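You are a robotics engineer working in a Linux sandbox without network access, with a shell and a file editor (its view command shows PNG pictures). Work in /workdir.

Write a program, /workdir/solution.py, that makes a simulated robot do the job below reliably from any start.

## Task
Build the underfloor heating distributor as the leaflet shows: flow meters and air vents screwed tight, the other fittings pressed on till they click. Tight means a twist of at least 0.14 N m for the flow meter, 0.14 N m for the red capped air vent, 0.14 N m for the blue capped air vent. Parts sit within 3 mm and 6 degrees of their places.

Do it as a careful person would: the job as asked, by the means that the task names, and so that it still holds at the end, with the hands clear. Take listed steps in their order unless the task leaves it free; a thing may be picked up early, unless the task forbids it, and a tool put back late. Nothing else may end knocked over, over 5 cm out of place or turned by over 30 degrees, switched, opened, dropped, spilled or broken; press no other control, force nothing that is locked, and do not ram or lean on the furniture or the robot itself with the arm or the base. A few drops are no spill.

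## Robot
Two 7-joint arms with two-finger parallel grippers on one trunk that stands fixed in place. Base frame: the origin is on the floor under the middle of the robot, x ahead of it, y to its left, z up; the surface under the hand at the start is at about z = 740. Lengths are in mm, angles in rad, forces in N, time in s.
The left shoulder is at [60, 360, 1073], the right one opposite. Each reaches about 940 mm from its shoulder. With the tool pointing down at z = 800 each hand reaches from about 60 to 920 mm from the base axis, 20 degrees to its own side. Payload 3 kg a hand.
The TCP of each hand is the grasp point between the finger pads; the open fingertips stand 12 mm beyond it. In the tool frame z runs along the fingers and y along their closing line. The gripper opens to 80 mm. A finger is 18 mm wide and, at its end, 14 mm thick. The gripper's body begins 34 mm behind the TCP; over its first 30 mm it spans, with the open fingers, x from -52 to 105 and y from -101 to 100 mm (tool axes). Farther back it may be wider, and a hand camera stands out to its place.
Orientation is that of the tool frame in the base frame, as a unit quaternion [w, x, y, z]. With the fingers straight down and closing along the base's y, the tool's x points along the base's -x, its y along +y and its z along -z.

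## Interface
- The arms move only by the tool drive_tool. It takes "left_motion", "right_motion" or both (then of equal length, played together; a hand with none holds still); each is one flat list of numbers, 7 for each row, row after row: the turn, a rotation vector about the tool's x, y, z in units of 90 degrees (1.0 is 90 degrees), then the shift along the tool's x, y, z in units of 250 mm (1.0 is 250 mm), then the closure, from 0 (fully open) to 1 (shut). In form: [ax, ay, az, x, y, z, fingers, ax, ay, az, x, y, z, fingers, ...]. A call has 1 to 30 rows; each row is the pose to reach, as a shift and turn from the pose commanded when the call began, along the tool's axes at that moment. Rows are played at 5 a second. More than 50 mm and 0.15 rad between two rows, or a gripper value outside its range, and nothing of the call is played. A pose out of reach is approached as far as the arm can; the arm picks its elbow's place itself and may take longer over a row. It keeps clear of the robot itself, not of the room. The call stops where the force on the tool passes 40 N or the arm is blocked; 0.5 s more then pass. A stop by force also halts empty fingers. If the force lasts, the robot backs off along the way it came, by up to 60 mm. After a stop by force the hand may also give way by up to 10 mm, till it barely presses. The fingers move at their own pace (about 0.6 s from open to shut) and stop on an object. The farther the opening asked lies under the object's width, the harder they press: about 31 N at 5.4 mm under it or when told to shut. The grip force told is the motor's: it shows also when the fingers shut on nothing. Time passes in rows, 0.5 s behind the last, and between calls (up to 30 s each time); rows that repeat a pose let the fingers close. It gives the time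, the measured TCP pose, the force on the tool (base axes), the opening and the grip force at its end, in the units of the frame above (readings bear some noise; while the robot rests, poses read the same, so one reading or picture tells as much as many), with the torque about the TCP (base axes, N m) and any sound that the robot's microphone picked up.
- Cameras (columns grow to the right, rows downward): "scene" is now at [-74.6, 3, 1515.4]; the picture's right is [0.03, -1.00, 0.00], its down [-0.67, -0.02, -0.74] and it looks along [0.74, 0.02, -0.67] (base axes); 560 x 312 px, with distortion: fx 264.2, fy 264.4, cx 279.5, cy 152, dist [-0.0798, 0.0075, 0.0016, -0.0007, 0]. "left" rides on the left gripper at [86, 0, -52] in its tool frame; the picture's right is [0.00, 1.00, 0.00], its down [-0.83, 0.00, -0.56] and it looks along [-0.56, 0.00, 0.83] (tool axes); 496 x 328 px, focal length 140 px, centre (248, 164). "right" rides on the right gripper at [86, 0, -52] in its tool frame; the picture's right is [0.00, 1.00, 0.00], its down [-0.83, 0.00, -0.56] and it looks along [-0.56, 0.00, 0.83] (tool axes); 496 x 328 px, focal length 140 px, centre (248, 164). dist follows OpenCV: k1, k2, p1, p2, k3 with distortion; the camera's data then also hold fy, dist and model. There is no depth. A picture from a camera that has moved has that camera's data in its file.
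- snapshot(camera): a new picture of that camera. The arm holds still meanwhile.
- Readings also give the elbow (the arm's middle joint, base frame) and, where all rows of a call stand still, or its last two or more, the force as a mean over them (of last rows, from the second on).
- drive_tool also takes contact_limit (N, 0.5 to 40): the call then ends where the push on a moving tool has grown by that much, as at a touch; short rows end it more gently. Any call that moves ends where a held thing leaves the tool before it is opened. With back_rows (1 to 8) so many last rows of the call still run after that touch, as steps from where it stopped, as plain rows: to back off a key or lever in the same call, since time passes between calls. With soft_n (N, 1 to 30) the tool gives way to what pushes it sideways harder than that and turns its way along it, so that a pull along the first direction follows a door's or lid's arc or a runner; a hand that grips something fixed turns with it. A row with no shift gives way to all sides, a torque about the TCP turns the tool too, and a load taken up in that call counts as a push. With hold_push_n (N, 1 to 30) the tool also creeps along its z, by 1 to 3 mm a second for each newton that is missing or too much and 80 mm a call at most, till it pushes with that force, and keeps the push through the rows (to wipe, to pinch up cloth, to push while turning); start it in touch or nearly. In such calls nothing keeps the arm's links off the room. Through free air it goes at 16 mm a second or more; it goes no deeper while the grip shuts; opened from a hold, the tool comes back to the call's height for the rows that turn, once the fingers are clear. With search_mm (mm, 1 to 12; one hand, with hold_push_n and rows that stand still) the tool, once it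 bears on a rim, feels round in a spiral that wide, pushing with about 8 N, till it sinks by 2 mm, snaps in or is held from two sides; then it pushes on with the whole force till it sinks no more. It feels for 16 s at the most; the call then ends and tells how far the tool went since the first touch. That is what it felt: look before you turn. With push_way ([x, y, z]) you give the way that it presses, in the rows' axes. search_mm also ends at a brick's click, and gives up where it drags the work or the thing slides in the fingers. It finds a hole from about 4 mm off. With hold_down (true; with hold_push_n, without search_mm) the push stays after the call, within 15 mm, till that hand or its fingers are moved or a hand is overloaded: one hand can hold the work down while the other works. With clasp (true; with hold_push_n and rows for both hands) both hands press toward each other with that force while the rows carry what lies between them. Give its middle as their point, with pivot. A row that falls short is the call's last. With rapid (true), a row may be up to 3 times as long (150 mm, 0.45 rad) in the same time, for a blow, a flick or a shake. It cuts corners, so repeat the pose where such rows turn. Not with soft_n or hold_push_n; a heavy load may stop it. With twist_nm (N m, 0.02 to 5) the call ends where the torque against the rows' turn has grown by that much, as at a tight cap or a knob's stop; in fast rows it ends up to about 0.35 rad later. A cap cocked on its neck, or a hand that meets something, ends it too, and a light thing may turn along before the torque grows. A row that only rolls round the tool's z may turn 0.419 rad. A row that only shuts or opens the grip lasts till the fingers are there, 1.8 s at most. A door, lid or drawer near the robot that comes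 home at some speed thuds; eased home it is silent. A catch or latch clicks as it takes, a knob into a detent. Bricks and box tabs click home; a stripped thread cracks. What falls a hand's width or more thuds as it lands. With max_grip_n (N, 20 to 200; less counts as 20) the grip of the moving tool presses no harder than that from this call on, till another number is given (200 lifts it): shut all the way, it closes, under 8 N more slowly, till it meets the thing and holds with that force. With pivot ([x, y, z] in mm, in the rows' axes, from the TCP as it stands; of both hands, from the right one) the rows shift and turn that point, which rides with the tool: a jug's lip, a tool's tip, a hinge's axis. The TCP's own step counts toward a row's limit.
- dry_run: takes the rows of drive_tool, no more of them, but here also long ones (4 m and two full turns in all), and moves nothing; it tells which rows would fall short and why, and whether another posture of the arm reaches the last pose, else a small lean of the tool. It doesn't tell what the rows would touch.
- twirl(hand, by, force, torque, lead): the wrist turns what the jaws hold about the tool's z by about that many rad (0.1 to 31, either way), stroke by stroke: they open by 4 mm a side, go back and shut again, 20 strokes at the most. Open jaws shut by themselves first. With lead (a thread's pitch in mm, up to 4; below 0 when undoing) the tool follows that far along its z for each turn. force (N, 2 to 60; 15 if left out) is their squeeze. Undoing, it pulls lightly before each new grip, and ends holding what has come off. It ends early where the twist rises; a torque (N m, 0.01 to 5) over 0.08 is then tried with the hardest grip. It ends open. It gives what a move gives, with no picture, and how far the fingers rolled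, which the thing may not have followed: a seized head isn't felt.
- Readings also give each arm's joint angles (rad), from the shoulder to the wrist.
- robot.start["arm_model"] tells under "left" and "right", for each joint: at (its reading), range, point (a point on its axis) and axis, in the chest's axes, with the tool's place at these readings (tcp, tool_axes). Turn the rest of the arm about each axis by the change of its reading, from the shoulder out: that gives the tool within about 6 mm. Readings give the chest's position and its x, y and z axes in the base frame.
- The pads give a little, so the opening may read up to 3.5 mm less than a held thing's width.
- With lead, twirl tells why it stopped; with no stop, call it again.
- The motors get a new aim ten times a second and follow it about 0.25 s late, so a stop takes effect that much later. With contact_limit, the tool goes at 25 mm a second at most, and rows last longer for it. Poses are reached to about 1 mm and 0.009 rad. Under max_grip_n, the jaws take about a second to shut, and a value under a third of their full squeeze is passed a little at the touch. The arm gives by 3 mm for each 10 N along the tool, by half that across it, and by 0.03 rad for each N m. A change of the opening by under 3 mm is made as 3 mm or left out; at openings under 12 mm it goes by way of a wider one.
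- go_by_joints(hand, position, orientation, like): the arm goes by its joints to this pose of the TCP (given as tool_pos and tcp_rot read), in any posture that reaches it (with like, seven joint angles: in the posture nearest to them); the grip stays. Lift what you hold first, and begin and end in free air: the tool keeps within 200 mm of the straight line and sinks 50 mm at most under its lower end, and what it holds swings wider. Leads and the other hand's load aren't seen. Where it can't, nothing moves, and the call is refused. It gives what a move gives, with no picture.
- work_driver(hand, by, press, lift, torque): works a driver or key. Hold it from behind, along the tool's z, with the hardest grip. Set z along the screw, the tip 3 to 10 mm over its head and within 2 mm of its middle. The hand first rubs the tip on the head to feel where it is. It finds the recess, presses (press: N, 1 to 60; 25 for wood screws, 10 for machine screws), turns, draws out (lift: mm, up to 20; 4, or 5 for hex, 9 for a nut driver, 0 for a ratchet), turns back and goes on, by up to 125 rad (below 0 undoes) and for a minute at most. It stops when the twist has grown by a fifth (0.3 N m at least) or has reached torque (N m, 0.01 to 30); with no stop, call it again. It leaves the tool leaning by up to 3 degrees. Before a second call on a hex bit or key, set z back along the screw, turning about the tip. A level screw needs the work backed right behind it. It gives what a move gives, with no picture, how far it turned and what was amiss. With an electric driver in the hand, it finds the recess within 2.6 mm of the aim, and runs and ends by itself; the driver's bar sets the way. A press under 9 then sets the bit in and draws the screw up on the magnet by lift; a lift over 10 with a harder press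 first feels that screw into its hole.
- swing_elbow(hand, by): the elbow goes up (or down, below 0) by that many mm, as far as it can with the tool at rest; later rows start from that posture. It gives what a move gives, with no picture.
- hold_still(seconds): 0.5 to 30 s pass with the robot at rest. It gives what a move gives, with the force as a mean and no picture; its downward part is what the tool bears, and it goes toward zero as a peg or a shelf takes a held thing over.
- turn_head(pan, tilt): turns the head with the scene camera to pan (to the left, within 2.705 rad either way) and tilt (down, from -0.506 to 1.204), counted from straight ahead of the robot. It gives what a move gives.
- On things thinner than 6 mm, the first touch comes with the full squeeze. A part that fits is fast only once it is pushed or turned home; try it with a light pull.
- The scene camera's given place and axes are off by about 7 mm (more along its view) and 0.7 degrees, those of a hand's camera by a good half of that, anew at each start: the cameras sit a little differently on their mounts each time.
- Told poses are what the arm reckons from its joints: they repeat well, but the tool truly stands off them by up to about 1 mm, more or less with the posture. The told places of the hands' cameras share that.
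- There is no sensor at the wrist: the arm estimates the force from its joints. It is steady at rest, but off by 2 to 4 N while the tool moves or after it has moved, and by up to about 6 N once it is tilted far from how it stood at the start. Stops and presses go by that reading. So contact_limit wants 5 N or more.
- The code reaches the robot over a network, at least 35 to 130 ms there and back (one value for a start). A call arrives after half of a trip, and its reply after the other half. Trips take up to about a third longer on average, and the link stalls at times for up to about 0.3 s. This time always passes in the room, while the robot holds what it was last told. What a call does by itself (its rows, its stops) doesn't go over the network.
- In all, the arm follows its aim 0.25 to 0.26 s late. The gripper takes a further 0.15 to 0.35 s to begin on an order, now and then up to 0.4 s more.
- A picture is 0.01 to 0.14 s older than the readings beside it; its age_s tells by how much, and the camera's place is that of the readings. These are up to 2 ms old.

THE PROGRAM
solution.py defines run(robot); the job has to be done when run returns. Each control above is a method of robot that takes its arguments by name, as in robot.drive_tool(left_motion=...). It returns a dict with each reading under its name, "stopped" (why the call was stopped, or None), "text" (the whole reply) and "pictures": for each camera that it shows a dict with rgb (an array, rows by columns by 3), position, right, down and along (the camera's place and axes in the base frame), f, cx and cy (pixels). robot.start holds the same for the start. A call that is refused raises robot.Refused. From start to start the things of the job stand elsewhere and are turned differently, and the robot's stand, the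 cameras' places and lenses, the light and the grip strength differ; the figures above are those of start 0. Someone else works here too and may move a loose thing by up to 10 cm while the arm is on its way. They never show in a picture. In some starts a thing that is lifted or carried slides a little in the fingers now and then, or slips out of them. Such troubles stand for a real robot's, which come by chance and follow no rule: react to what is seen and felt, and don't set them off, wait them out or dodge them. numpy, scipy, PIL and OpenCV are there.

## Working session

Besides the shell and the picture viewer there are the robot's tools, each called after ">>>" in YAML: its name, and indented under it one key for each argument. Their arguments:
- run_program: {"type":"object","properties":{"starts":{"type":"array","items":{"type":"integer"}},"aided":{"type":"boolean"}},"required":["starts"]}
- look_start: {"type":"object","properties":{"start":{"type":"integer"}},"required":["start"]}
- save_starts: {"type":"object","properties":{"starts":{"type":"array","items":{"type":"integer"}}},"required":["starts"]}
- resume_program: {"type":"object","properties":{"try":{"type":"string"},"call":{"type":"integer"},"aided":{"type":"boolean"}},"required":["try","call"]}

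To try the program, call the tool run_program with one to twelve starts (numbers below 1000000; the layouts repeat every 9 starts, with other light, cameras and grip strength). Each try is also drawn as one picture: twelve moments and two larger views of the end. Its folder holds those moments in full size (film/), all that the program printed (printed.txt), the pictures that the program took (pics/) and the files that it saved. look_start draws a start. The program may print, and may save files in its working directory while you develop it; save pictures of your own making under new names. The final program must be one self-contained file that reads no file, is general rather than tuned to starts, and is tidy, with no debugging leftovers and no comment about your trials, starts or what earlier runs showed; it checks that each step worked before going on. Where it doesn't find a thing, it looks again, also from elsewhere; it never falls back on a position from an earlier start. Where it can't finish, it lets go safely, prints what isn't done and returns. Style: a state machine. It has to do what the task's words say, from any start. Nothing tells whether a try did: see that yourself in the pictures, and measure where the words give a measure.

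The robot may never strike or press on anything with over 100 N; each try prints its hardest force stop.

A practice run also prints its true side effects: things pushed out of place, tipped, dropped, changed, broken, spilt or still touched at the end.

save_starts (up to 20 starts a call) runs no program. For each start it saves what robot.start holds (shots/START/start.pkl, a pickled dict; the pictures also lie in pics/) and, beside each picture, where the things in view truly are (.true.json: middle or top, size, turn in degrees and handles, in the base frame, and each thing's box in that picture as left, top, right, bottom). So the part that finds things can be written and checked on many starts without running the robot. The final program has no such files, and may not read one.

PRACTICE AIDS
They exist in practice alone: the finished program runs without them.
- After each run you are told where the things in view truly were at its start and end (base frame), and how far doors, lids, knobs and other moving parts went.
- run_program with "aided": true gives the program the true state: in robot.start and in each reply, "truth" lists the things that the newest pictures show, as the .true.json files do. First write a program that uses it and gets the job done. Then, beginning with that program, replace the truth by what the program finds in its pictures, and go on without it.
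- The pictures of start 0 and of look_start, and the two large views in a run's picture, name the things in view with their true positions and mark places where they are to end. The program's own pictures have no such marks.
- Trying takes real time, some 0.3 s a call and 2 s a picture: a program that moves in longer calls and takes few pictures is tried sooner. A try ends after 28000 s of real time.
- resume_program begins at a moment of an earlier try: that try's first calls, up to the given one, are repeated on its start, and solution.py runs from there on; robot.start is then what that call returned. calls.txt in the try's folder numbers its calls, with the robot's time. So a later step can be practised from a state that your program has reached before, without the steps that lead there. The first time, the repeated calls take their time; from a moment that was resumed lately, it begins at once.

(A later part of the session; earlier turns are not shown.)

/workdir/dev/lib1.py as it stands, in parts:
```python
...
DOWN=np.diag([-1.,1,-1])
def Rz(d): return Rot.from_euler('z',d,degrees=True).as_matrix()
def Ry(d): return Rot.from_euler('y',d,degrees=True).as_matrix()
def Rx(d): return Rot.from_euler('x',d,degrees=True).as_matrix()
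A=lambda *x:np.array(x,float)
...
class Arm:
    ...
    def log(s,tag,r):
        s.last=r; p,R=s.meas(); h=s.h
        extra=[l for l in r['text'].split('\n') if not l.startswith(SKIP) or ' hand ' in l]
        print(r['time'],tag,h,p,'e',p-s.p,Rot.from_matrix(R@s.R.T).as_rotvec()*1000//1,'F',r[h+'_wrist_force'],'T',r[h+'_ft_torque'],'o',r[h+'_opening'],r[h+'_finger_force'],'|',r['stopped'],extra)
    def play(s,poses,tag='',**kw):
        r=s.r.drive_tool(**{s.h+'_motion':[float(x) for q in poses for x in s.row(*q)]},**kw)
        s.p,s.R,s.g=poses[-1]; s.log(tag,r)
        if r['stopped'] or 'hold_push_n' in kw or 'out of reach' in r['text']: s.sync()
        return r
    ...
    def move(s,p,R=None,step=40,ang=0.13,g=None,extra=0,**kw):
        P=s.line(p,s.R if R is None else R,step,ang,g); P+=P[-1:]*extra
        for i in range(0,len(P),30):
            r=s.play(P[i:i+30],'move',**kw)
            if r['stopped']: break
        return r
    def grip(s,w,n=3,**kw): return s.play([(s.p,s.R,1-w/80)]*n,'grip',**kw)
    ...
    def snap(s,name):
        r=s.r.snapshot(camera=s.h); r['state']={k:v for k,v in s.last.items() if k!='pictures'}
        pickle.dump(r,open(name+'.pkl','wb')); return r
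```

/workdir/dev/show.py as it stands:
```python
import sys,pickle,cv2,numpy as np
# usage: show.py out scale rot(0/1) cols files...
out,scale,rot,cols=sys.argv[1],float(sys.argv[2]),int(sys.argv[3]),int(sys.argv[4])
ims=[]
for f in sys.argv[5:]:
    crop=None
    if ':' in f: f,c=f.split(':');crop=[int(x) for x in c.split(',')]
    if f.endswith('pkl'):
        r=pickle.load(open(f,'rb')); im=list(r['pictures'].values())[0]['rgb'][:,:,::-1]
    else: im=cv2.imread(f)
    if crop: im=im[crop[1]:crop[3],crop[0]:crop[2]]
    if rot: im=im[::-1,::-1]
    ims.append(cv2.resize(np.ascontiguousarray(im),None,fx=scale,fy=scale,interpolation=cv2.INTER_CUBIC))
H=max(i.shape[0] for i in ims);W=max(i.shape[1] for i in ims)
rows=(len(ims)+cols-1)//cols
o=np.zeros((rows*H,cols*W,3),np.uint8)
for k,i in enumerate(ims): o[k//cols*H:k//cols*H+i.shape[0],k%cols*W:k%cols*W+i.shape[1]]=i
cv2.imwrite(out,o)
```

>>> resume_program:
  try: "009_start0"
  call: 32

```text
start 0: the program ran to its end; ended at 119 s after 39 calls; force stops 0; side effects: none; picture: runs/010_start0/film.png
truly, at the start (base frame, mm): red banded manifold bar middle [930.0, 258.0, 778.0], turned -90.0 degrees; blue banded manifold bar middle [930.0, -267.0, 778.0], turned -90.0 degrees; bar clamp middle [566.0, 288.0, 747.0], turned -123.0 degrees; bar clamp middle [606.0, 342.0, 747.0], turned -94.0 degrees; bar clamp middle [598.0, -376.0, 747.0], turned -52.0 degrees; bar clamp middle [744.0, -388.0, 747.0], turned -95.0 degrees; flow meter middle [729.0, 214.0, 769.0], turned -76.0 degrees; flow meter middle [835.0, 234.0, 769.0], turned -120.0 degrees; flow meter middle [856.0, 337.0, 769.0], turned -126.0 degrees; valve actuator middle [847.0, -238.0, 765.0], turned -81.0 degrees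; valve actuator middle [746.0, -205.0, 765.0], turned -112.0 degrees; valve actuator middle [857.0, -348.0, 765.0], turned -60.0 degrees; red capped air vent middle [764.0, 160.0, 764.0], turned -65.0 degrees; blue capped air vent middle [833.0, -167.0, 764.0], turned -117.0 degrees; red dial thermometer middle [730.0, 291.0, 751.0], turned -97.0 degrees; blue dial thermometer middle [734.0, -290.0, 751.0], turned -63.0 degrees
truly, at the end (base frame, mm): red banded manifold bar middle [930.0, 258.0, 778.0], turned -90.0 degrees; blue banded manifold bar middle [710.0, -1.0, 792.0], turned -90.0 degrees; bar clamp middle [566.0, 288.0, 747.0], turned -123.0 degrees; bar clamp middle [606.0, 342.0, 747.0], turned -94.0 degrees; bar clamp middle [598.0, -376.0, 747.0], turned -52.0 degrees; bar clamp middle [744.0, -388.0, 747.0], turned -95.0 degrees; flow meter middle [729.0, 214.0, 769.0], turned -76.0 degrees; flow meter middle [835.0, 234.0, 769.0], turned -120.0 degrees; flow meter middle [856.0, 337.0, 769.0], turned -126.0 degrees; valve actuator middle [847.0, -238.0, 765.0], turned -81.0 degrees; valve actuator middle [746.0, -205.0, 765.0], turned -112.0 degrees; valve actuator middle [857.0, -348.0, 765.0], turned -60.0 degrees; red capped air vent middle [764.0, 160.0, 764.0], turned -65.0 degrees; blue capped air vent middle [833.0, -167.0, 764.0], turned -117.0 degrees; red dial thermometer middle [730.0, 291.0, 751.0], turned -97.0 degrees; blue dial thermometer middle [734.0, -290.0, 751.0], turned -63.0 degrees
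asked; the commanded pose now lies on the row's line, as far along as the tool got"]
== 0 -1 0
90.5 move right [709.5 -27.9 850.3] e [-0.5  0.6  0.3] [-8.  1. -6.] F [-0.6, 1.5, -6.4] T [-0.41, -0.03, -0.03] o 31.9 31.3 | None []
93.6 move right [709.8 -27.8 824.9] e [-0.2  0.7 -0.1] [-6.  2. -6.] F [-0.3, 0.9, -5.3] T [-0.24, 0.12, 0.06] o 31.9 31.5 | None []
== 0 -2 0
95.2 move right [709.6 -29.2 850.1] e [-0.4  0.3  0.1] [-8.  4. -6.] F [-0.1, 0.4, -7.4] T [-0.29, 0.14, -0.12] o 31.9 31.0 | None []
98.3 move right [709.8 -27.8 825.7] e [-0.2  1.7  0.7] [-5.  1. -3.] F [0.9, 2.8, -5.0] T [-0.24, 0.14, 0.12] o 31.9 30.9 | None []
== 0 -3 0
99.9 move right [709.2 -29.7 850.2] e [-0.8  0.8  0.2] [-8.  4. -8.] F [0.5, 0.9, -8.8] T [-0.27, 0.25, -0.03] o 31.9 31.1 | None []
102.8 move right [709.4 -30.3 832.7] e [-0.6  0.2  7.7] [-12.   0.  -6.] F [0.7, 0.3, -5.7] T [-0.24, 0.17, 0.02] o 31.9 30.9 | stopped in row 11 (right hand): the force on the tool changed by as much as was asked; the commanded pose now lies on the row's line, as far along as the tool got ["stopped in row 11 (right hand): the force on the tool changed by as much as was asked; the commanded pose now lies on the row's line, as far along as the tool got"]
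== 0 0 1
104.1 move right [710.7 -27.5 850.5] e [0.7 0.  0.5] [ 7.  4. -1.] F [0.1, -0.4, -7.0] T [-0.17, 0.13, -0.16] o 31.9 31.0 | None []
107.3 move right [710.  -27.4 825.3] e [0.  0.1 0.3] [ 7.  4. -9.] F [-0.3, 1.3, -5.7] T [-0.32, 0.11, -0.33] o 31.9 30.7 | None []
108.8 move right [710.9 -27.4 849.8] e [ 0.9  0.1 -0.2] [5. 2. 0.] F [0.6, -0.1, -7.7] T [-0.22, 0.2, -0.24] o 31.9 31.0 | None []
114.5 move right [710.1 -27.2 807.5] e [0.1 0.3 4.5] [16. -1.  2.] F [-0.4, -0.3, -4.3] T [-0.07, 0.02, 0.04] o 31.9 31.0 | stopped in row 24 (right hand): the force on the tool changed by as much as was asked; the commanded pose now lies on the row's line, as far along as the tool got ["stopped in row 24 (right hand): the force on the tool changed by as much as was asked; the commanded pose now lies on the row's line, as far along as the tool got"]
116.3 still right [710.2 -26.6 807.2] e [ 0.1  0.6 -0.3] [-6.  0. -2.] F [-6.8, -3.4, 7.9] T [0.2, -0.23, -0.03] o 32.0 31.1 | None []
118.3 grip right [710.7 -26.7 807.1] e [ 0.5 -0.1 -0.1] [0. 0. 0.] F [-0.5, 1.4, -0.6] T [-0.26, -0.02, -0.02] o 49.9 0.0 | None []
119.3 move right [710.2 -26.5 878.5] e [ 0.   0.1 -8.7] [-9. -1.  1.] F [-0.5, -0.4, -1.4] T [0.07, -0.07, -0.07] o 49.9 0.0 | None []
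```

```bash
cd /workdir; cut -c1-260 runs/010_start0/printed.txt | head -40
```

```text
45.5 move left [ 599.3  350.3 1000.4] e [-0.7  0.3  0.4] [-2. -2.  5.] F [0.2, 0.1, 0.1] T [0.05, -0.37, -0.01] o 80.0 0.1 | None []
48.7 move right [710.5 -27.4 919.5] e [ 0.5  0.1 -0.5] [4. 4. 2.] F [-0.2, -0.1, -7.0] T [-0.27, -0.08, 0.0] o 32.0 30.7 | None []
50.7 move right [710.1 -27.3 850.3] e [0.1 0.2 0.3] [0. 2. 1.] F [0.4, -0.1, -7.1] T [-0.29, 0.17, -0.1] o 32.0 31.4 | None []
== 0 0 0
51.9 move right [710.1 -27.4 850.4] e [0.1 0.1 0.4] [0. 2. 1.] F [0.4, -0.1, -7.1] T [-0.3, 0.14, -0.07] o 32.0 30.8 | None []
55.1 move right [710.5 -27.4 824.7] e [ 0.5  0.1 -0.3] [0. 2. 1.] F [1.2, -0.2, -7.3] T [-0.26, 0.16, 0.18] o 32.0 30.7 | None []
== 1 0 0
56.6 move right [710.6 -27.7 849.5] e [-0.4 -0.2 -0.5] [0. 2. 1.] F [0.0, 0.0, -6.7] T [-0.27, 0.12, -0.05] o 32.0 31.3 | None []
59.8 move right [710.5 -26.9 824.7] e [-0.5  0.6 -0.3] [0. 5. 2.] F [-3.7, 0.9, -5.0] T [-0.27, 0.17, 0.17] o 32.0 31.5 | None []
== 2 0 0
61.3 move right [711.7 -27.  850.2] e [-0.3  0.5  0.2] [0. 2. 2.] F [0.1, 0.0, -7.5] T [-0.26, 0.1, -0.21] o 31.9 30.8 | None []
63.7 move right [711.5 -26.9 837.9] e [-0.5  0.6 12.9] [0. 2. 8.] F [-0.4, -0.3, -6.1] T [-0.13, 0.05, -0.06] o 31.9 31.1 | stopped in row 9 (right hand): the force on the tool changed by as much as was asked; the commanded pose now lies on the row's line, as 
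== 3 0 0
65.0 move right [713.8 -28.2 850. ] e [ 0.8 -0.7  0. ] [ -2.  -5. -10.] F [-0.5, 0.4, -8.1] T [-0.29, 0.06, -0.13] o 31.9 31.2 | None []
67.2 move right [713.  -28.  840.1] e [ 0.  -0.5 15.1] [ 5. -3. -8.] F [-1.9, 1.1, -5.6] T [-0.1, -0.14, 0.03] o 31.9 31.3 | stopped in row 8 (right hand): the force on the tool changed by as much as was asked; the commanded pose now lies on the row's line, as
== -1 0 0
68.6 move right [709.8 -27.5 848.9] e [ 0.8  0.  -1.1] [-9. -3. -6.] F [0.2, 1.6, -7.4] T [-0.29, 0.09, -0.09] o 31.9 30.9 | None []
71.8 move right [709.8 -27.8 824.5] e [ 0.8 -0.3 -0.5] [-9. -3. -6.] F [-1.5, 0.6, -7.0] T [-0.29, -0.04, 0.03] o 31.9 30.7 | None []
== -2 0 0
73.3 move right [708.5 -27.7 849.7] e [ 0.5 -0.2 -0.3] [-9. -3. -6.] F [0.5, 1.0, -7.3] T [-0.3, 0.24, -0.24] o 31.9 31.5 | None []
76.5 move right [709.2 -27.9 824.7] e [ 1.2 -0.4 -0.3] [-9.  2.  0.] F [2.1, -0.5, -4.3] T [-0.28, 0.06, 0.09] o 31.9 30.6 | None []
== 0 1 0
78.0 move right [710.7 -26.5 849.4] e [ 0.7  0.  -0.6] [-9.  5. -3.] F [0.2, 0.8, -7.1] T [-0.15, 0.08, -0.16] o 31.9 31.0 | None []
81.2 move right [710.2 -26.6 824.3] e [ 0.2 -0.1 -0.7] [-9.  2. -3.] F [-1.3, -0.4, -5.4] T [-0.16, 0.04, 0.05] o 31.9 31.1 | None []
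== 0 2 0
82.8 move right [710.6 -25.7 849.6] e [ 0.6 -0.2 -0.4] [-9.  5. -3.] F [0.8, 0.9, -8.4] T [-0.35, 0.13, -0.11] o 31.9 30.7 | None []
85.3 move right [710.3 -25.9 834.3] e [ 0.3 -0.4  9.3] [-8.  4. -2.] F [1.2, 0.1, -6.9] T [-0.19, 0.24, -0.12] o 31.9 30.7 | stopped in row 10 (right hand): the force on the tool changed by as much as was asked; the commanded pose now lies on the row's line, a
== 0 3 0
86.7 move right [710.3 -24.6 849.6] e [ 0.3 -0.1 -0.4] [-3. -3. -3.] F [-0.5, 0.4, -7.3] T [-0.16, 0.06, -0.21] o 31.9 30.8 | None []
89.1 move right [710.6 -24.5 836.9] e [ 0.6  0.  11.9] [ 5. -6.  5.] F [-0.5, -0.4, -8.6] T [-0.12, 0.03, 0.03] o 31.9 31.2 | stopped in row 9 (right hand): the force on the tool changed by as much as was asked; the commanded pose now lies on the row's line, a
== 0 -1 0
90.5 move right [709.5 -27.9 850.3] e [-0.5  0.6  0.3] [-8.  1. -6.] F [-0.6, 1.5, -6.4] T [-0.41, -0.03, -0.03] o 31.9 31.3 | None []
93.6 move right [709.8 -27.8 824.9] e [-0.2  0.7 -0.1] [-6.  2. -6.] F [-0.3, 0.9, -5.3] T [-0.24, 0.12, 0.06] o 31.9 31.5 | None []
== 0 -2 0
95.2 move right [709.6 -29.2 850.1] e [-0.4  0.3  0.1] [-8.  4. -6.] F [-0.1, 0.4, -7.4] T [-0.29, 0.14, -0.12] o 31.9 31.0 | None []
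98.3 move right [709.8 -27.8 825.7] e [-0.2  1.7  0.7] [-5.  1. -3.] F [0.9, 2.8, -5.0] T [-0.24, 0.14, 0.12] o 31.9 30.9 | None []
== 0 -3 0
99.9 move right [709.2 -29.7 850.2] e [-0.8  0.8  0.2] [-8.  4. -8.] F [0.5, 0.9, -8.8] T [-0.27, 0.25, -0.03] o 31.9 31.1 | None []
102.8 move right [709.4 -30.3 832.7] e [-0.6  0.2  7.7] [-12.   0.  -6.] F [0.7, 0.3, -5.7] T [-0.24, 0.17, 0.02] o 31.9 30.9 | stopped in row 11 (right hand): the force on the tool changed by as much as was asked; the commanded pose now lies on the row's line
== 0 0 1
```

```bash
cd /workdir; tail -2 runs/010_start0/calls.txt; python3 - <<'EOF'
s=open('dev/lib1.py').read()
s=s.replace("""'|',r['stopped'],extra)""","""'|',[e[:150] for e in extra])""")
s+='''
def stretch(h,p,R):
    d=np.array(p,float)-207*R[:,2]-A(60,360 if h=='left' else -360,1073); a=d@R[:,2]
    return float(np.hypot(np.sqrt(d@d-a*a)-88,a))
'''
open('dev/lib1.py','w').write(s)
EOF
cat > dev/e3.py <<'EOF'
def run(robot):
    r=Arm(robot,'right'); a=Arm(robot,'left')
    r.move([650,-100,950],Rz(90)@DOWN); r.move([600,-350,1000],Rz(30)@DOWN)
    G=Rx(-22)@Rz(90)@DOWN
    R=Ry(-28)@G; c=A(930,235.5+28,782); p=c-3.5*R[:,2]
    print(stretch('left',p,R),stretch('left',[806,4,835],G))
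    a.move([760,300,950],Rz(85)@DOWN)
    a.move(p-R[:,2]*80,R,g=1-58/80); a.snap('a0')
    a.move(p,R,step=10,contact_limit=8); a.snap('a1')
    a.grip(0,5); a.snap('a2')
    for i in range(1,12):
        a.move(p+A(0,0,2*i),extra=2)
    a.snap('a3')
    a.move(p+A(-30,0,120),step=15,extra=3); a.snap('a4')
    a.move([780,200,930],G,step=20,ang=0.07,extra=3); a.snap('a5')
    a.move([806,4,920],G,step=20,ang=0.07,extra=3); a.snap('a6'); print(a.last['text'])
EOF
cat dev/lib1.py dev/e3.py > solution.py
```

```text
70 119.3 s drive_tool
71 119.3 s snapshot
```

>>> resume_program:
  try: "010_start0"
  call: 70

```text
start 0: the program ran to its end; ended at 157 s after 27 calls; force stops 0; side effects: heat flow bar is still touched; picture: runs/011_start0/film.png
truly, at the start (base frame, mm): red banded manifold bar middle [930.0, 258.0, 778.0], turned -90.0 degrees; blue banded manifold bar middle [930.0, -267.0, 778.0], turned -90.0 degrees; bar clamp middle [566.0, 288.0, 747.0], turned -123.0 degrees; bar clamp middle [606.0, 342.0, 747.0], turned -94.0 degrees; bar clamp middle [598.0, -376.0, 747.0], turned -52.0 degrees; bar clamp middle [744.0, -388.0, 747.0], turned -95.0 degrees; flow meter middle [729.0, 214.0, 769.0], turned -76.0 degrees; flow meter middle [835.0, 234.0, 769.0], turned -120.0 degrees; flow meter middle [856.0, 337.0, 769.0], turned -126.0 degrees; valve actuator middle [847.0, -238.0, 765.0], turned -81.0 degrees; valve actuator middle [746.0, -205.0, 765.0], turned -112.0 degrees; valve actuator middle [857.0, -348.0, 765.0], turned -60.0 degrees; red capped air vent middle [764.0, 160.0, 764.0], turned -65.0 degrees; blue capped air vent middle [833.0, -167.0, 764.0], turned -117.0 degrees; red dial thermometer middle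 [730.0, 291.0, 751.0], turned -97.0 degrees; blue dial thermometer middle [734.0, -290.0, 751.0], turned -63.0 degrees
truly, at the end (base frame, mm): red banded manifold bar middle [804.0, -3.0, 913.0], turned -90.0 degrees; blue banded manifold bar middle [710.0, -1.0, 792.0], turned -90.0 degrees; bar clamp middle [566.0, 288.0, 747.0], turned -123.0 degrees; bar clamp middle [606.0, 342.0, 747.0], turned -94.0 degrees; bar clamp middle [598.0, -376.0, 747.0], turned -52.0 degrees; bar clamp middle [744.0, -388.0, 747.0], turned -95.0 degrees; flow meter middle [729.0, 214.0, 769.0], turned -76.0 degrees; flow meter middle [835.0, 234.0, 769.0], turned -120.0 degrees; flow meter middle [856.0, 337.0, 769.0], turned -126.0 degrees; valve actuator middle [847.0, -238.0, 765.0], turned -81.0 degrees; valve actuator middle [746.0, -205.0, 765.0], turned -112.0 degrees; valve actuator middle [857.0, -348.0, 765.0], turned -60.0 degrees; red capped air vent middle [764.0, 160.0, 764.0], turned -65.0 degrees; blue capped air vent middle [833.0, -167.0, 764.0], turned -117.0 degrees; red dial thermometer middle [730.0, 291.0, 751.0], turned -97.0 degrees; blue dial thermometer middle [734.0, -290.0, 751.0], turned -63.0 degrees
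] F [0.7, 0.1, -5.7] T [0.24, -0.16, 0.02] o 43.0 30.8 | []
139.1 move left [928.1 264.2 790.2] e [-0.38 -0.61 -0.67] [ 1.  4. -5.] F [0.3, 0.5, -6.3] T [0.14, 0.06, 0.01] o 43.0 31.1 | []
140.2 move left [928.6 264.8 793.3] e [ 0.12 -0.01  0.43] [ 1.  4. -5.] F [0.8, 0.2, -5.9] T [0.23, -0.04, -0.01] o 43.0 31.1 | []
141.4 move left [928.2 263.9 794.8] e [-0.28 -0.91 -0.07] [ 1.  4. -5.] F [1.1, 0.7, -5.8] T [0.16, 0.08, 0.05] o 43.0 30.6 | []
142.5 move left [928.3 263.8 796.9] e [-0.18 -1.01  0.03] [ 1.  4. -5.] F [1.4, 0.3, -5.4] T [0.18, 0.22, -0.07] o 43.0 30.9 | []
143.7 move left [928.2 264.3 799. ] e [-0.28 -0.51  0.13] [ 1.  4. -5.] F [1.4, -0.3, -5.5] T [0.31, 0.1, -0.01] o 43.0 30.8 | []
144.8 move left [928.4 263.9 800.7] e [-0.08 -0.91 -0.17] [ 1.  4. -5.] F [0.7, -0.4, -5.8] T [0.28, 0.15, 0.13] o 43.0 31.0 | []
146.0 move left [928.1 263.8 802.6] e [-0.38 -1.01 -0.27] [ 1.  4. -5.] F [0.6, 0.1, -5.5] T [0.2, 0.18, 0.06] o 43.0 30.7 | []
147.2 move left [928.4 264.3 804.2] e [-0.08 -0.51 -0.67] [ 1.  4. -5.] F [0.6, 0.4, -4.9] T [0.3, 0.04, -0.11] o 43.0 30.8 | []
148.4 move left [928.2 263.8 806.6] e [-0.28 -1.01 -0.27] [ 1.  4. -5.] F [0.1, 0.0, -4.8] T [0.37, -0.11, -0.06] o 43.0 31.0 | []
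151.0 move left [898.3 263.9 904.3] e [-0.18 -0.91 -0.57] [-1. -1. -2.] F [0.8, -0.3, -4.9] T [0.2, 0.2, 0.09] o 43.0 31.3 | []
153.6 move left [780.1 199.3 929.7] e [ 0.1 -0.7 -0.3] [-2. -1.  3.] F [0.6, 0.8, -4.7] T [0.16, 0.0, -0.04] o 43.0 30.3 | []
156.8 move left [805.8   3.2 920.1] e [-0.2 -0.8  0.1] [-2. -1.  3.] F [0.4, 0.1, -5.2] T [0.11, -0.03, 0.03] o 43.0 30.5 | []
time: 156.8
left_tool_pos: [805.8, 3.2, 920.1]
left_tcp_rot: [0.135, 0.695, -0.693, 0.136]
left_wrist_force: [0.4, 0.1, -5.2]
left_mean force: [0.44, 0.05, -5.02]
left_ft_torque: [0.11, -0.03, 0.03]
left_opening: 43.0
left_finger_force: 30.5
left_joint angles: [0.333, 1.094, 0.094, 0.796, 0.305, 1.126, 1.827]
left_elbow: [358.0, 247.9, 1145.0]
right_tool_pos: [599.8, -348.9, 999.7]
right_tcp_rot: [0.0, -0.256, 0.967, 0.001]
right_wrist_force: [0.9, 0.5, -0.8]
right_mean force: [0.75, 0.52, -0.84]
right_ft_torque: [-0.17, 0.2, -0.04]
right_opening: 49.9
right_finger_force: 0.0
right_joint angles: [-0.089, 0.059, 0.11, 2.19, -0.005, 0.894, -0.494]
right_elbow: [161.1, -360.0, 1383.9]
left joints allow a turn about the tool's z of: [5.76, -0.175]
chest position: [0.2, -0.0, 1073.1]
chest axes: [[1.0, 0.0, -0.0002], [0.0, 1.0, 0.0], [0.0002, 0.0, 1.0]]
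head pan, tilt: [0.033, 0.738]
```

```bash
cd /workdir; R=runs/011_start0; head -12 $R/printed.txt; python3 dev/show.py v/a.png 1.5 1 3 $R/a1.pkl:78,20,418,310 $R/a2.pkl:78,20,418,310 $R/a3.pkl:78,20,418,310 $R/a4.pkl:78,20,418,310 $R/a5.pkl:78,20,418,310 $R/a6.pkl:78,20,418,310
```

```text
121.2 move right [650.  -98.9 950.1] e [0.  1.1 0.1] [ 4.  1. -8.] F [0.5, 0.1, -1.0] T [-0.14, 0.03, 0.0] o 49.9 0.1 | []
123.5 move right [ 599.7 -349.6  999.4] e [-0.3  0.4 -0.6] [ 1.  0. -7.] F [0.9, 1.7, -1.2] T [-0.29, 0.33, 0.0] o 49.9 0.0 | []
716.4825718076496 711.2999325381379
126.5 move left [759.7 300.2 949.3] e [-0.3  0.2 -0.7] [-2.  4.  0.] F [0.5, -0.3, 0.9] T [0.05, -0.04, -0.07] o 80.0 0.1 | []
128.2 move left [893.2 294.7 850.5] e [-0.45 -0.08  0.14] [-2.  1. -2.] F [1.6, 1.2, 1.1] T [0.16, 0.01, 0.09] o 58.0 0.1 | []
132.0 move left [928.5 264.4 784.9] e [ 0.02 -0.41  0.03] [-3.  2. -4.] F [1.1, 0.3, 1.8] T [0.25, 0.09, -0.02] o 58.0 0.0 | []
134.8 grip left [928.3 264.3 784.9] e [-0.18 -0.51  0.03] [-1.  3. -4.] F [1.4, 0.1, 1.5] T [0.31, 0.24, -0.11] o 43.0 31.2 | []
136.0 move left [928.2 264.  786.3] e [-0.28 -0.81 -0.57] [ 1.  4. -5.] F [0.7, 0.4, -0.7] T [0.31, 0.03, 0.1] o 43.0 31.0 | []
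137.2 move left [928.1 264.1 788.2] e [-0.38 -0.71 -0.67] [ 1.  4. -5.] F [0.7, 0.1, -5.7] T [0.24, -0.16, 0.02] o 43.0 30.8 | []
139.1 move left [928.1 264.2 790.2] e [-0.38 -0.61 -0.67] [ 1.  4. -5.] F [0.3, 0.5, -6.3] T [0.14, 0.06, 0.01] o 43.0 31.1 | []
140.2 move left [928.6 264.8 793.3] e [ 0.12 -0.01  0.43] [ 1.  4. -5.] F [0.8, 0.2, -5.9] T [0.23, -0.04, -0.01] o 43.0 31.1 | []
141.4 move left [928.2 263.9 794.8] e [-0.28 -0.91 -0.07] [ 1.  4. -5.] F [1.1, 0.7, -5.8] T [0.16, 0.08, 0.05] o 43.0 30.6 | []
```

View /workdir/v/a.png

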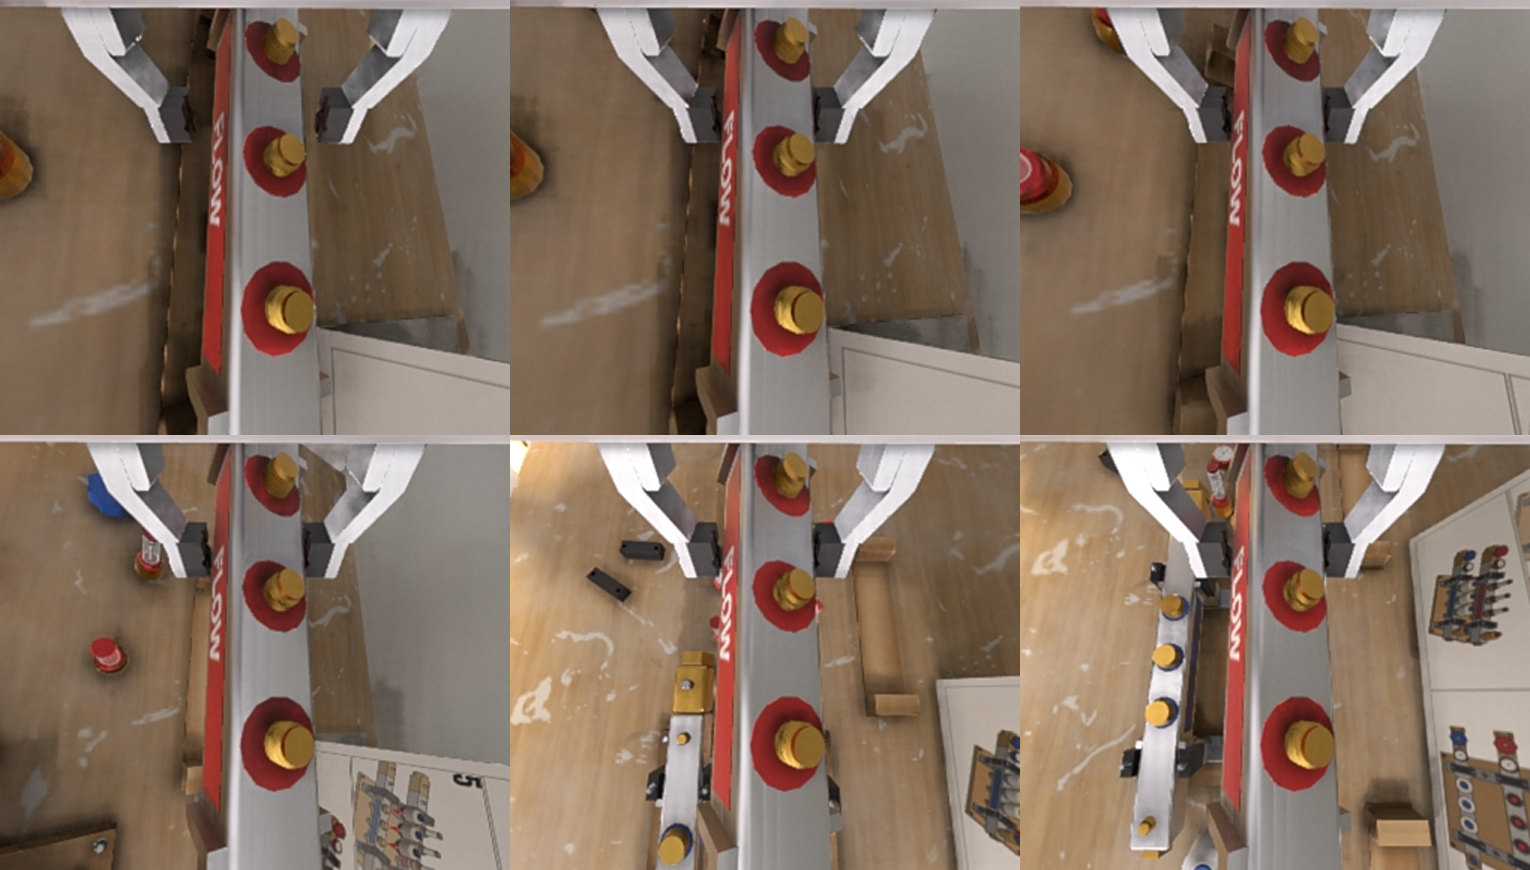

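```bash
cd /workdir
cat > dev/e3.py <<'EOF'
def run(robot):
    r=Arm(robot,'right'); l=Arm(robot,'left')
    for a,s,y0,yb,seat in ((l,1,235.5,32,A(806,-24,824)),(r,-1,-289.5,12,A(710,-24,796))):
        R=Ry(-35)@Rx(-s*12)@Rz(s*90)@DOWN; c=A(930,y0+yb,782); off=-3.5*R[:,2]; p=c+off
        print(stretch(a.h,p,R))
        a.move([760,s*300,950],Rz(s*85)@DOWN)
        a.move(p-R[:,2]*80,R,g=1-60/80)
        a.move(p,R,step=10,contact_limit=8)
        a.grip(0,5); a.snap(a.h+'0')
        a.move(p+A(0,0,20),step=4,extra=2)
        a.play([(p+A(0,0,20+(20 if i%4<2 else 0)),R,1) for i in range(16)],'shake')
        a.play([(p+A(0,(15 if i%4<2 else -15),20),R,1) for i in range(16)],'shake')
        a.move(p+A(-20,0,120),step=20); a.snap(a.h+'1')
        q=seat+A(0,yb,0)+off
        a.move([q[0],q[1],900],step=25,extra=2); a.snap(a.h+'2')
        a.move(q+A(4,0,42),step=15,extra=2)
        a.move(q+A(4,0,20),step=2,contact_limit=10)
        a.move(q+A(0,0,42),step=15,extra=2)
        a.move(q+A(0,0,-4),step=3,contact_limit=9); a.snap(a.h+'3')
        a.grip(60)
        a.move(a.p-R[:,2]*80); a.move([600,s*350,1000],DOWN)
EOF
cat dev/lib1.py dev/e3.py > solution.py
```

```text
(no output)
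```

>>> run_program:
  starts: [0]

```text
start 0: the program ran to its end; ended at 82 s after 40 calls; force stops 0; side effects: none; picture: runs/012_start0/film.png
truly, at the start (base frame, mm): red banded manifold bar middle [930.0, 258.0, 778.0], turned -90.0 degrees; blue banded manifold bar middle [930.0, -267.0, 778.0], turned -90.0 degrees; bar clamp middle [566.0, 288.0, 747.0], turned -123.0 degrees; bar clamp middle [606.0, 342.0, 747.0], turned -94.0 degrees; bar clamp middle [598.0, -376.0, 747.0], turned -52.0 degrees; bar clamp middle [744.0, -388.0, 747.0], turned -95.0 degrees; flow meter middle [729.0, 214.0, 769.0], turned -76.0 degrees; flow meter middle [835.0, 234.0, 769.0], turned -120.0 degrees; flow meter middle [856.0, 337.0, 769.0], turned -126.0 degrees; valve actuator middle [847.0, -238.0, 765.0], turned -81.0 degrees; valve actuator middle [746.0, -205.0, 765.0], turned -112.0 degrees; valve actuator middle [857.0, -348.0, 765.0], turned -60.0 degrees; red capped air vent middle [764.0, 160.0, 764.0], turned -65.0 degrees; blue capped air vent middle [833.0, -167.0, 764.0], turned -117.0 degrees; red dial thermometer middle [730.0, 291.0, 751.0], turned -97.0 degrees; blue dial thermometer middle [734.0, -290.0, 751.0], turned -63.0 degrees
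truly, at the end (base frame, mm): red banded manifold bar middle [806.0, -2.0, 820.0], turned -90.0 degrees; blue banded manifold bar middle [710.0, -2.0, 792.0], turned -90.0 degrees; bar clamp middle [566.0, 288.0, 747.0], turned -123.0 degrees; bar clamp middle [606.0, 342.0, 747.0], turned -94.0 degrees; bar clamp middle [598.0, -376.0, 747.0], turned -52.0 degrees; bar clamp middle [744.0, -388.0, 747.0], turned -95.0 degrees; flow meter middle [729.0, 214.0, 769.0], turned -76.0 degrees; flow meter middle [835.0, 234.0, 769.0], turned -120.0 degrees; flow meter middle [856.0, 337.0, 769.0], turned -126.0 degrees; valve actuator middle [847.0, -238.0, 765.0], turned -81.0 degrees; valve actuator middle [746.0, -205.0, 765.0], turned -112.0 degrees; valve actuator middle [857.0, -348.0, 765.0], turned -60.0 degrees; red capped air vent middle [764.0, 160.0, 764.0], turned -65.0 degrees; blue capped air vent middle [833.0, -167.0, 764.0], turned -117.0 degrees; red dial thermometer middle [730.0, 291.0, 751.0], turned -97.0 degrees; blue dial thermometer middle [734.0, -290.0, 751.0], turned -63.0 degrees
3 -0.8  4.1] [3. 7. 1.] F [0.8, -0.1, 1.2] T [0.07, -0.21, -0.04] o 60.3 0.3 | []
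701.9019288967817
43.9 move right [ 760.3 -299.8  949.4] e [ 0.3  0.2 -0.6] [ 2. -3. -7.] F [0.2, -0.1, 0.3] T [-0.05, 0.19, -0.09] o 80.0 0.1 | []
45.5 move right [ 883.8 -293.   850.5] e [0.65 1.86 1.6 ] [-7.  1. -3.] F [-0.2, 1.8, 0.1] T [-0.23, 0.01, -0.15] o 60.1 0.1 | []
49.2 move right [ 928.6 -278.2  784.7] e [ 0.56  0.03 -0.1 ] [-6.  2. -3.] F [1.2, 0.8, 0.6] T [-0.39, 0.21, -0.13] o 60.1 0.1 | []
51.2 grip right [ 928.3 -277.9  784.3] e [ 0.26  0.33 -0.5 ] [ 0.  3. -4.] F [3.1, 1.0, 0.2] T [-0.21, 0.3, -0.06] o 44.2 31.1 | []
53.2 move right [ 928.4 -278.5  804.1] e [ 0.36 -0.27 -0.7 ] [ 0.  3. -4.] F [1.3, 0.3, -5.3] T [-0.26, 0.36, -0.03] o 44.2 30.7 | []
57.0 shake right [ 928.2 -278.   804.2] e [ 0.16  0.23 -0.6 ] [-2.  4. -3.] F [0.8, -0.3, -6.6] T [-0.38, 0.14, 0.01] o 44.2 30.9 | []
60.8 shake right [ 928.1 -292.8  803.6] e [ 0.06  0.43 -1.2 ] [-2.  4. -3.] F [1.1, -0.2, -5.1] T [-0.29, 0.25, -0.01] o 44.2 31.3 | []
62.6 move right [ 908.1 -277.8  904. ] e [ 0.06  0.43 -0.8 ] [-3.  6. -3.] F [2.3, 0.4, -5.6] T [-0.12, 0.15, 0.05] o 44.2 30.6 | []
66.4 move right [708.7 -12.7 899.9] e [ 0.66  0.03 -0.1 ] [ 0.  3. -4.] F [1.8, -0.6, -6.5] T [-0.29, 0.24, 0.05] o 44.2 30.6 | []
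68.2 move right [711.9 -13.  840.3] e [-0.14 -0.27 -0.5 ] [ 0.  3. -4.] F [0.8, 2.1, -5.5] T [-0.42, 0.1, -0.15] o 44.2 30.9 | []
70.5 move right [711.9 -12.1 830.4] e [-0.14  0.63 11.6 ] [ 0. -1. -2.] F [0.9, 0.2, -3.7] T [-0.14, 0.16, 0.01] o 44.2 30.7 | ["stopped in row 9 (right hand): the force on the tool changed by as much as was asked; the commanded pose now lies on the row's line, as far along as t"]
71.7 move right [708.3 -13.5 839.8] e [ 0.26 -0.77 -1.  ] [-2.  1.  1.] F [0.3, 1.0, -6.0] T [-0.26, 0.14, -0.12] o 44.1 30.6 | []
75.8 move right [708.2 -13.1 798.1] e [ 0.16 -0.37  3.3 ] [ 0.  3. -2.] F [0.3, -0.7, -1.3] T [-0.32, 0.3, -0.02] o 44.1 30.6 | ["stopped in row 16 (right hand): the force on the tool changed by as much as was asked; the commanded pose now lies on the row's line, as far along as "]
77.4 grip right [708.2 -13.1 798. ] e [ 0.   0.  -0.1] [0. 0. 0.] F [1.0, 0.1, 1.2] T [-0.22, 0.24, -0.06] o 60.1 0.1 | []
78.4 move right [663.5 -30.3 861.1] e [ 0.18 -0.57 -1.1 ] [ 1. -2.  0.] F [1.8, 0.4, 0.1] T [-0.37, 0.19, 0.13] o 60.1 0.3 | []
81.7 move right [ 600.8 -350.6 1000.4] e [ 0.8 -0.6  0.4] [-1. -2.  1.] F [0.4, -0.3, -0.2] T [-0.18, 0.1, -0.13] o 60.1 0.1 | []
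```

```bash
cd /workdir; R=runs/012_start0; head -22 $R/printed.txt
```

```text
702.6756031867058
3.0 move left [759.6 300.1 949.8] e [-0.4  0.1 -0.2] [1. 1. 3.] F [0.3, -0.3, 2.2] T [-0.01, -0.04, -0.01] o 80.0 0.1 | []
4.5 move left [883.1 285.1 849.7] e [-0.05  0.24  0.8 ] [ 1. -1. -4.] F [0.0, -0.6, 2.8] T [0.1, 0.01, 0.15] o 60.1 0.0 | []
8.4 move left [927.7 267.7 784.8] e [-0.34 -0.53 -0.  ] [ 1. -1. -4.] F [1.2, 0.7, 1.2] T [0.08, 0.1, 0.04] o 60.1 0.1 | []
10.4 grip left [927.7 268.7 784.5] e [-0.34  0.47 -0.3 ] [ 1. -1. -4.] F [-1.0, 1.2, 2.8] T [0.21, 0.33, 0.08] o 44.3 30.5 | []
12.4 move left [927.9 268.6 803.9] e [-0.14  0.37 -0.9 ] [ 2.  0. -4.] F [0.4, -0.3, -5.7] T [0.17, 0.02, 0.04] o 44.3 30.9 | []
16.3 shake left [927.5 268.6 803.9] e [-0.54  0.37 -0.9 ] [ 2.  0. -4.] F [0.5, -0.1, -4.7] T [0.25, 0.1, 0.06] o 44.3 31.5 | []
20.0 shake left [927.6 252.8 804.6] e [-0.44 -0.43 -0.2 ] [-2.  1. -2.] F [0.6, 0.3, -4.3] T [0.28, 0.16, -0.1] o 44.3 31.1 | []
21.9 move left [907.3 268.6 904. ] e [-0.74  0.37 -0.8 ] [-2.  1. -2.] F [1.1, -0.6, -5.1] T [0.34, 0.09, 0.08] o 44.3 30.7 | []
25.4 move left [803.8   9.1 899.7] e [-0.24  0.37 -0.3 ] [-2.  1. -2.] F [0.9, -0.1, -5.1] T [0.3, -0.04, 0.11] o 44.3 31.4 | []
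27.0 move left [807.8   9.1 868.9] e [-0.24  0.37  0.1 ] [-2.  1.  0.] F [1.3, 0.0, -5.8] T [0.14, 0.08, 0.04] o 44.3 30.9 | []
29.5 move left [807.8   9.2 859. ] e [-0.24  0.47 12.2 ] [ -4. -11.  -4.] F [1.5, -0.5, -2.7] T [0.42, -0.07, 0.13] o 44.3 31.1 | ["stopped in row 10 (left hand): the force on the tool changed by as much as was asked; the commanded pose now lies on the row's line, as far along as t"]
30.6 move left [804.5   8.9 868. ] e [ 0.46  0.17 -0.8 ] [ 3. 11. -1.] F [1.0, 0.3, -4.4] T [0.34, 0.08, -0.01] o 44.3 30.3 | []
34.4 move left [804.2   8.9 826.6] e [0.16 0.17 3.8 ] [ 0.  8. -1.] F [3.2, -0.3, 3.2] T [0.16, 0.25, 0.09] o 44.3 31.1 | []
36.9 grip left [803.8   9.  826.5] e [-0.24  0.27  3.7 ] [ 0. 14.  0.] F [1.0, -0.3, 0.5] T [0.14, 0.11, 0.0] o 60.3 0.1 | []
37.8 move left [759.   24.8 886. ] e [-0.15 -0.56 -0.9 ] [ 0.  8. -1.] F [1.6, -1.0, 0.8] T [0.23, 0.14, 0.15] o 60.3 0.1 | []
41.0 move left [ 599.7  349.2 1004.1] e [-0.3 -0.8  4.1] [3. 7. 1.] F [0.8, -0.1, 1.2] T [0.07, -0.21, -0.04] o 60.3 0.3 | []
701.9019288967817
43.9 move right [ 760.3 -299.8  949.4] e [ 0.3  0.2 -0.6] [ 2. -3. -7.] F [0.2, -0.1, 0.3] T [-0.05, 0.19, -0.09] o 80.0 0.1 | []
45.5 move right [ 883.8 -293.   850.5] e [0.65 1.86 1.6 ] [-7.  1. -3.] F [-0.2, 1.8, 0.1] T [-0.23, 0.01, -0.15] o 60.1 0.1 | []
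49.2 move right [ 928.6 -278.2  784.7] e [ 0.56  0.03 -0.1 ] [-6.  2. -3.] F [1.2, 0.8, 0.6] T [-0.39, 0.21, -0.13] o 60.1 0.1 | []
51.2 grip right [ 928.3 -277.9  784.3] e [ 0.26  0.33 -0.5 ] [ 0.  3. -4.] F [3.1, 1.0, 0.2] T [-0.21, 0.3, -0.06] o 44.2 31.1 | []
```

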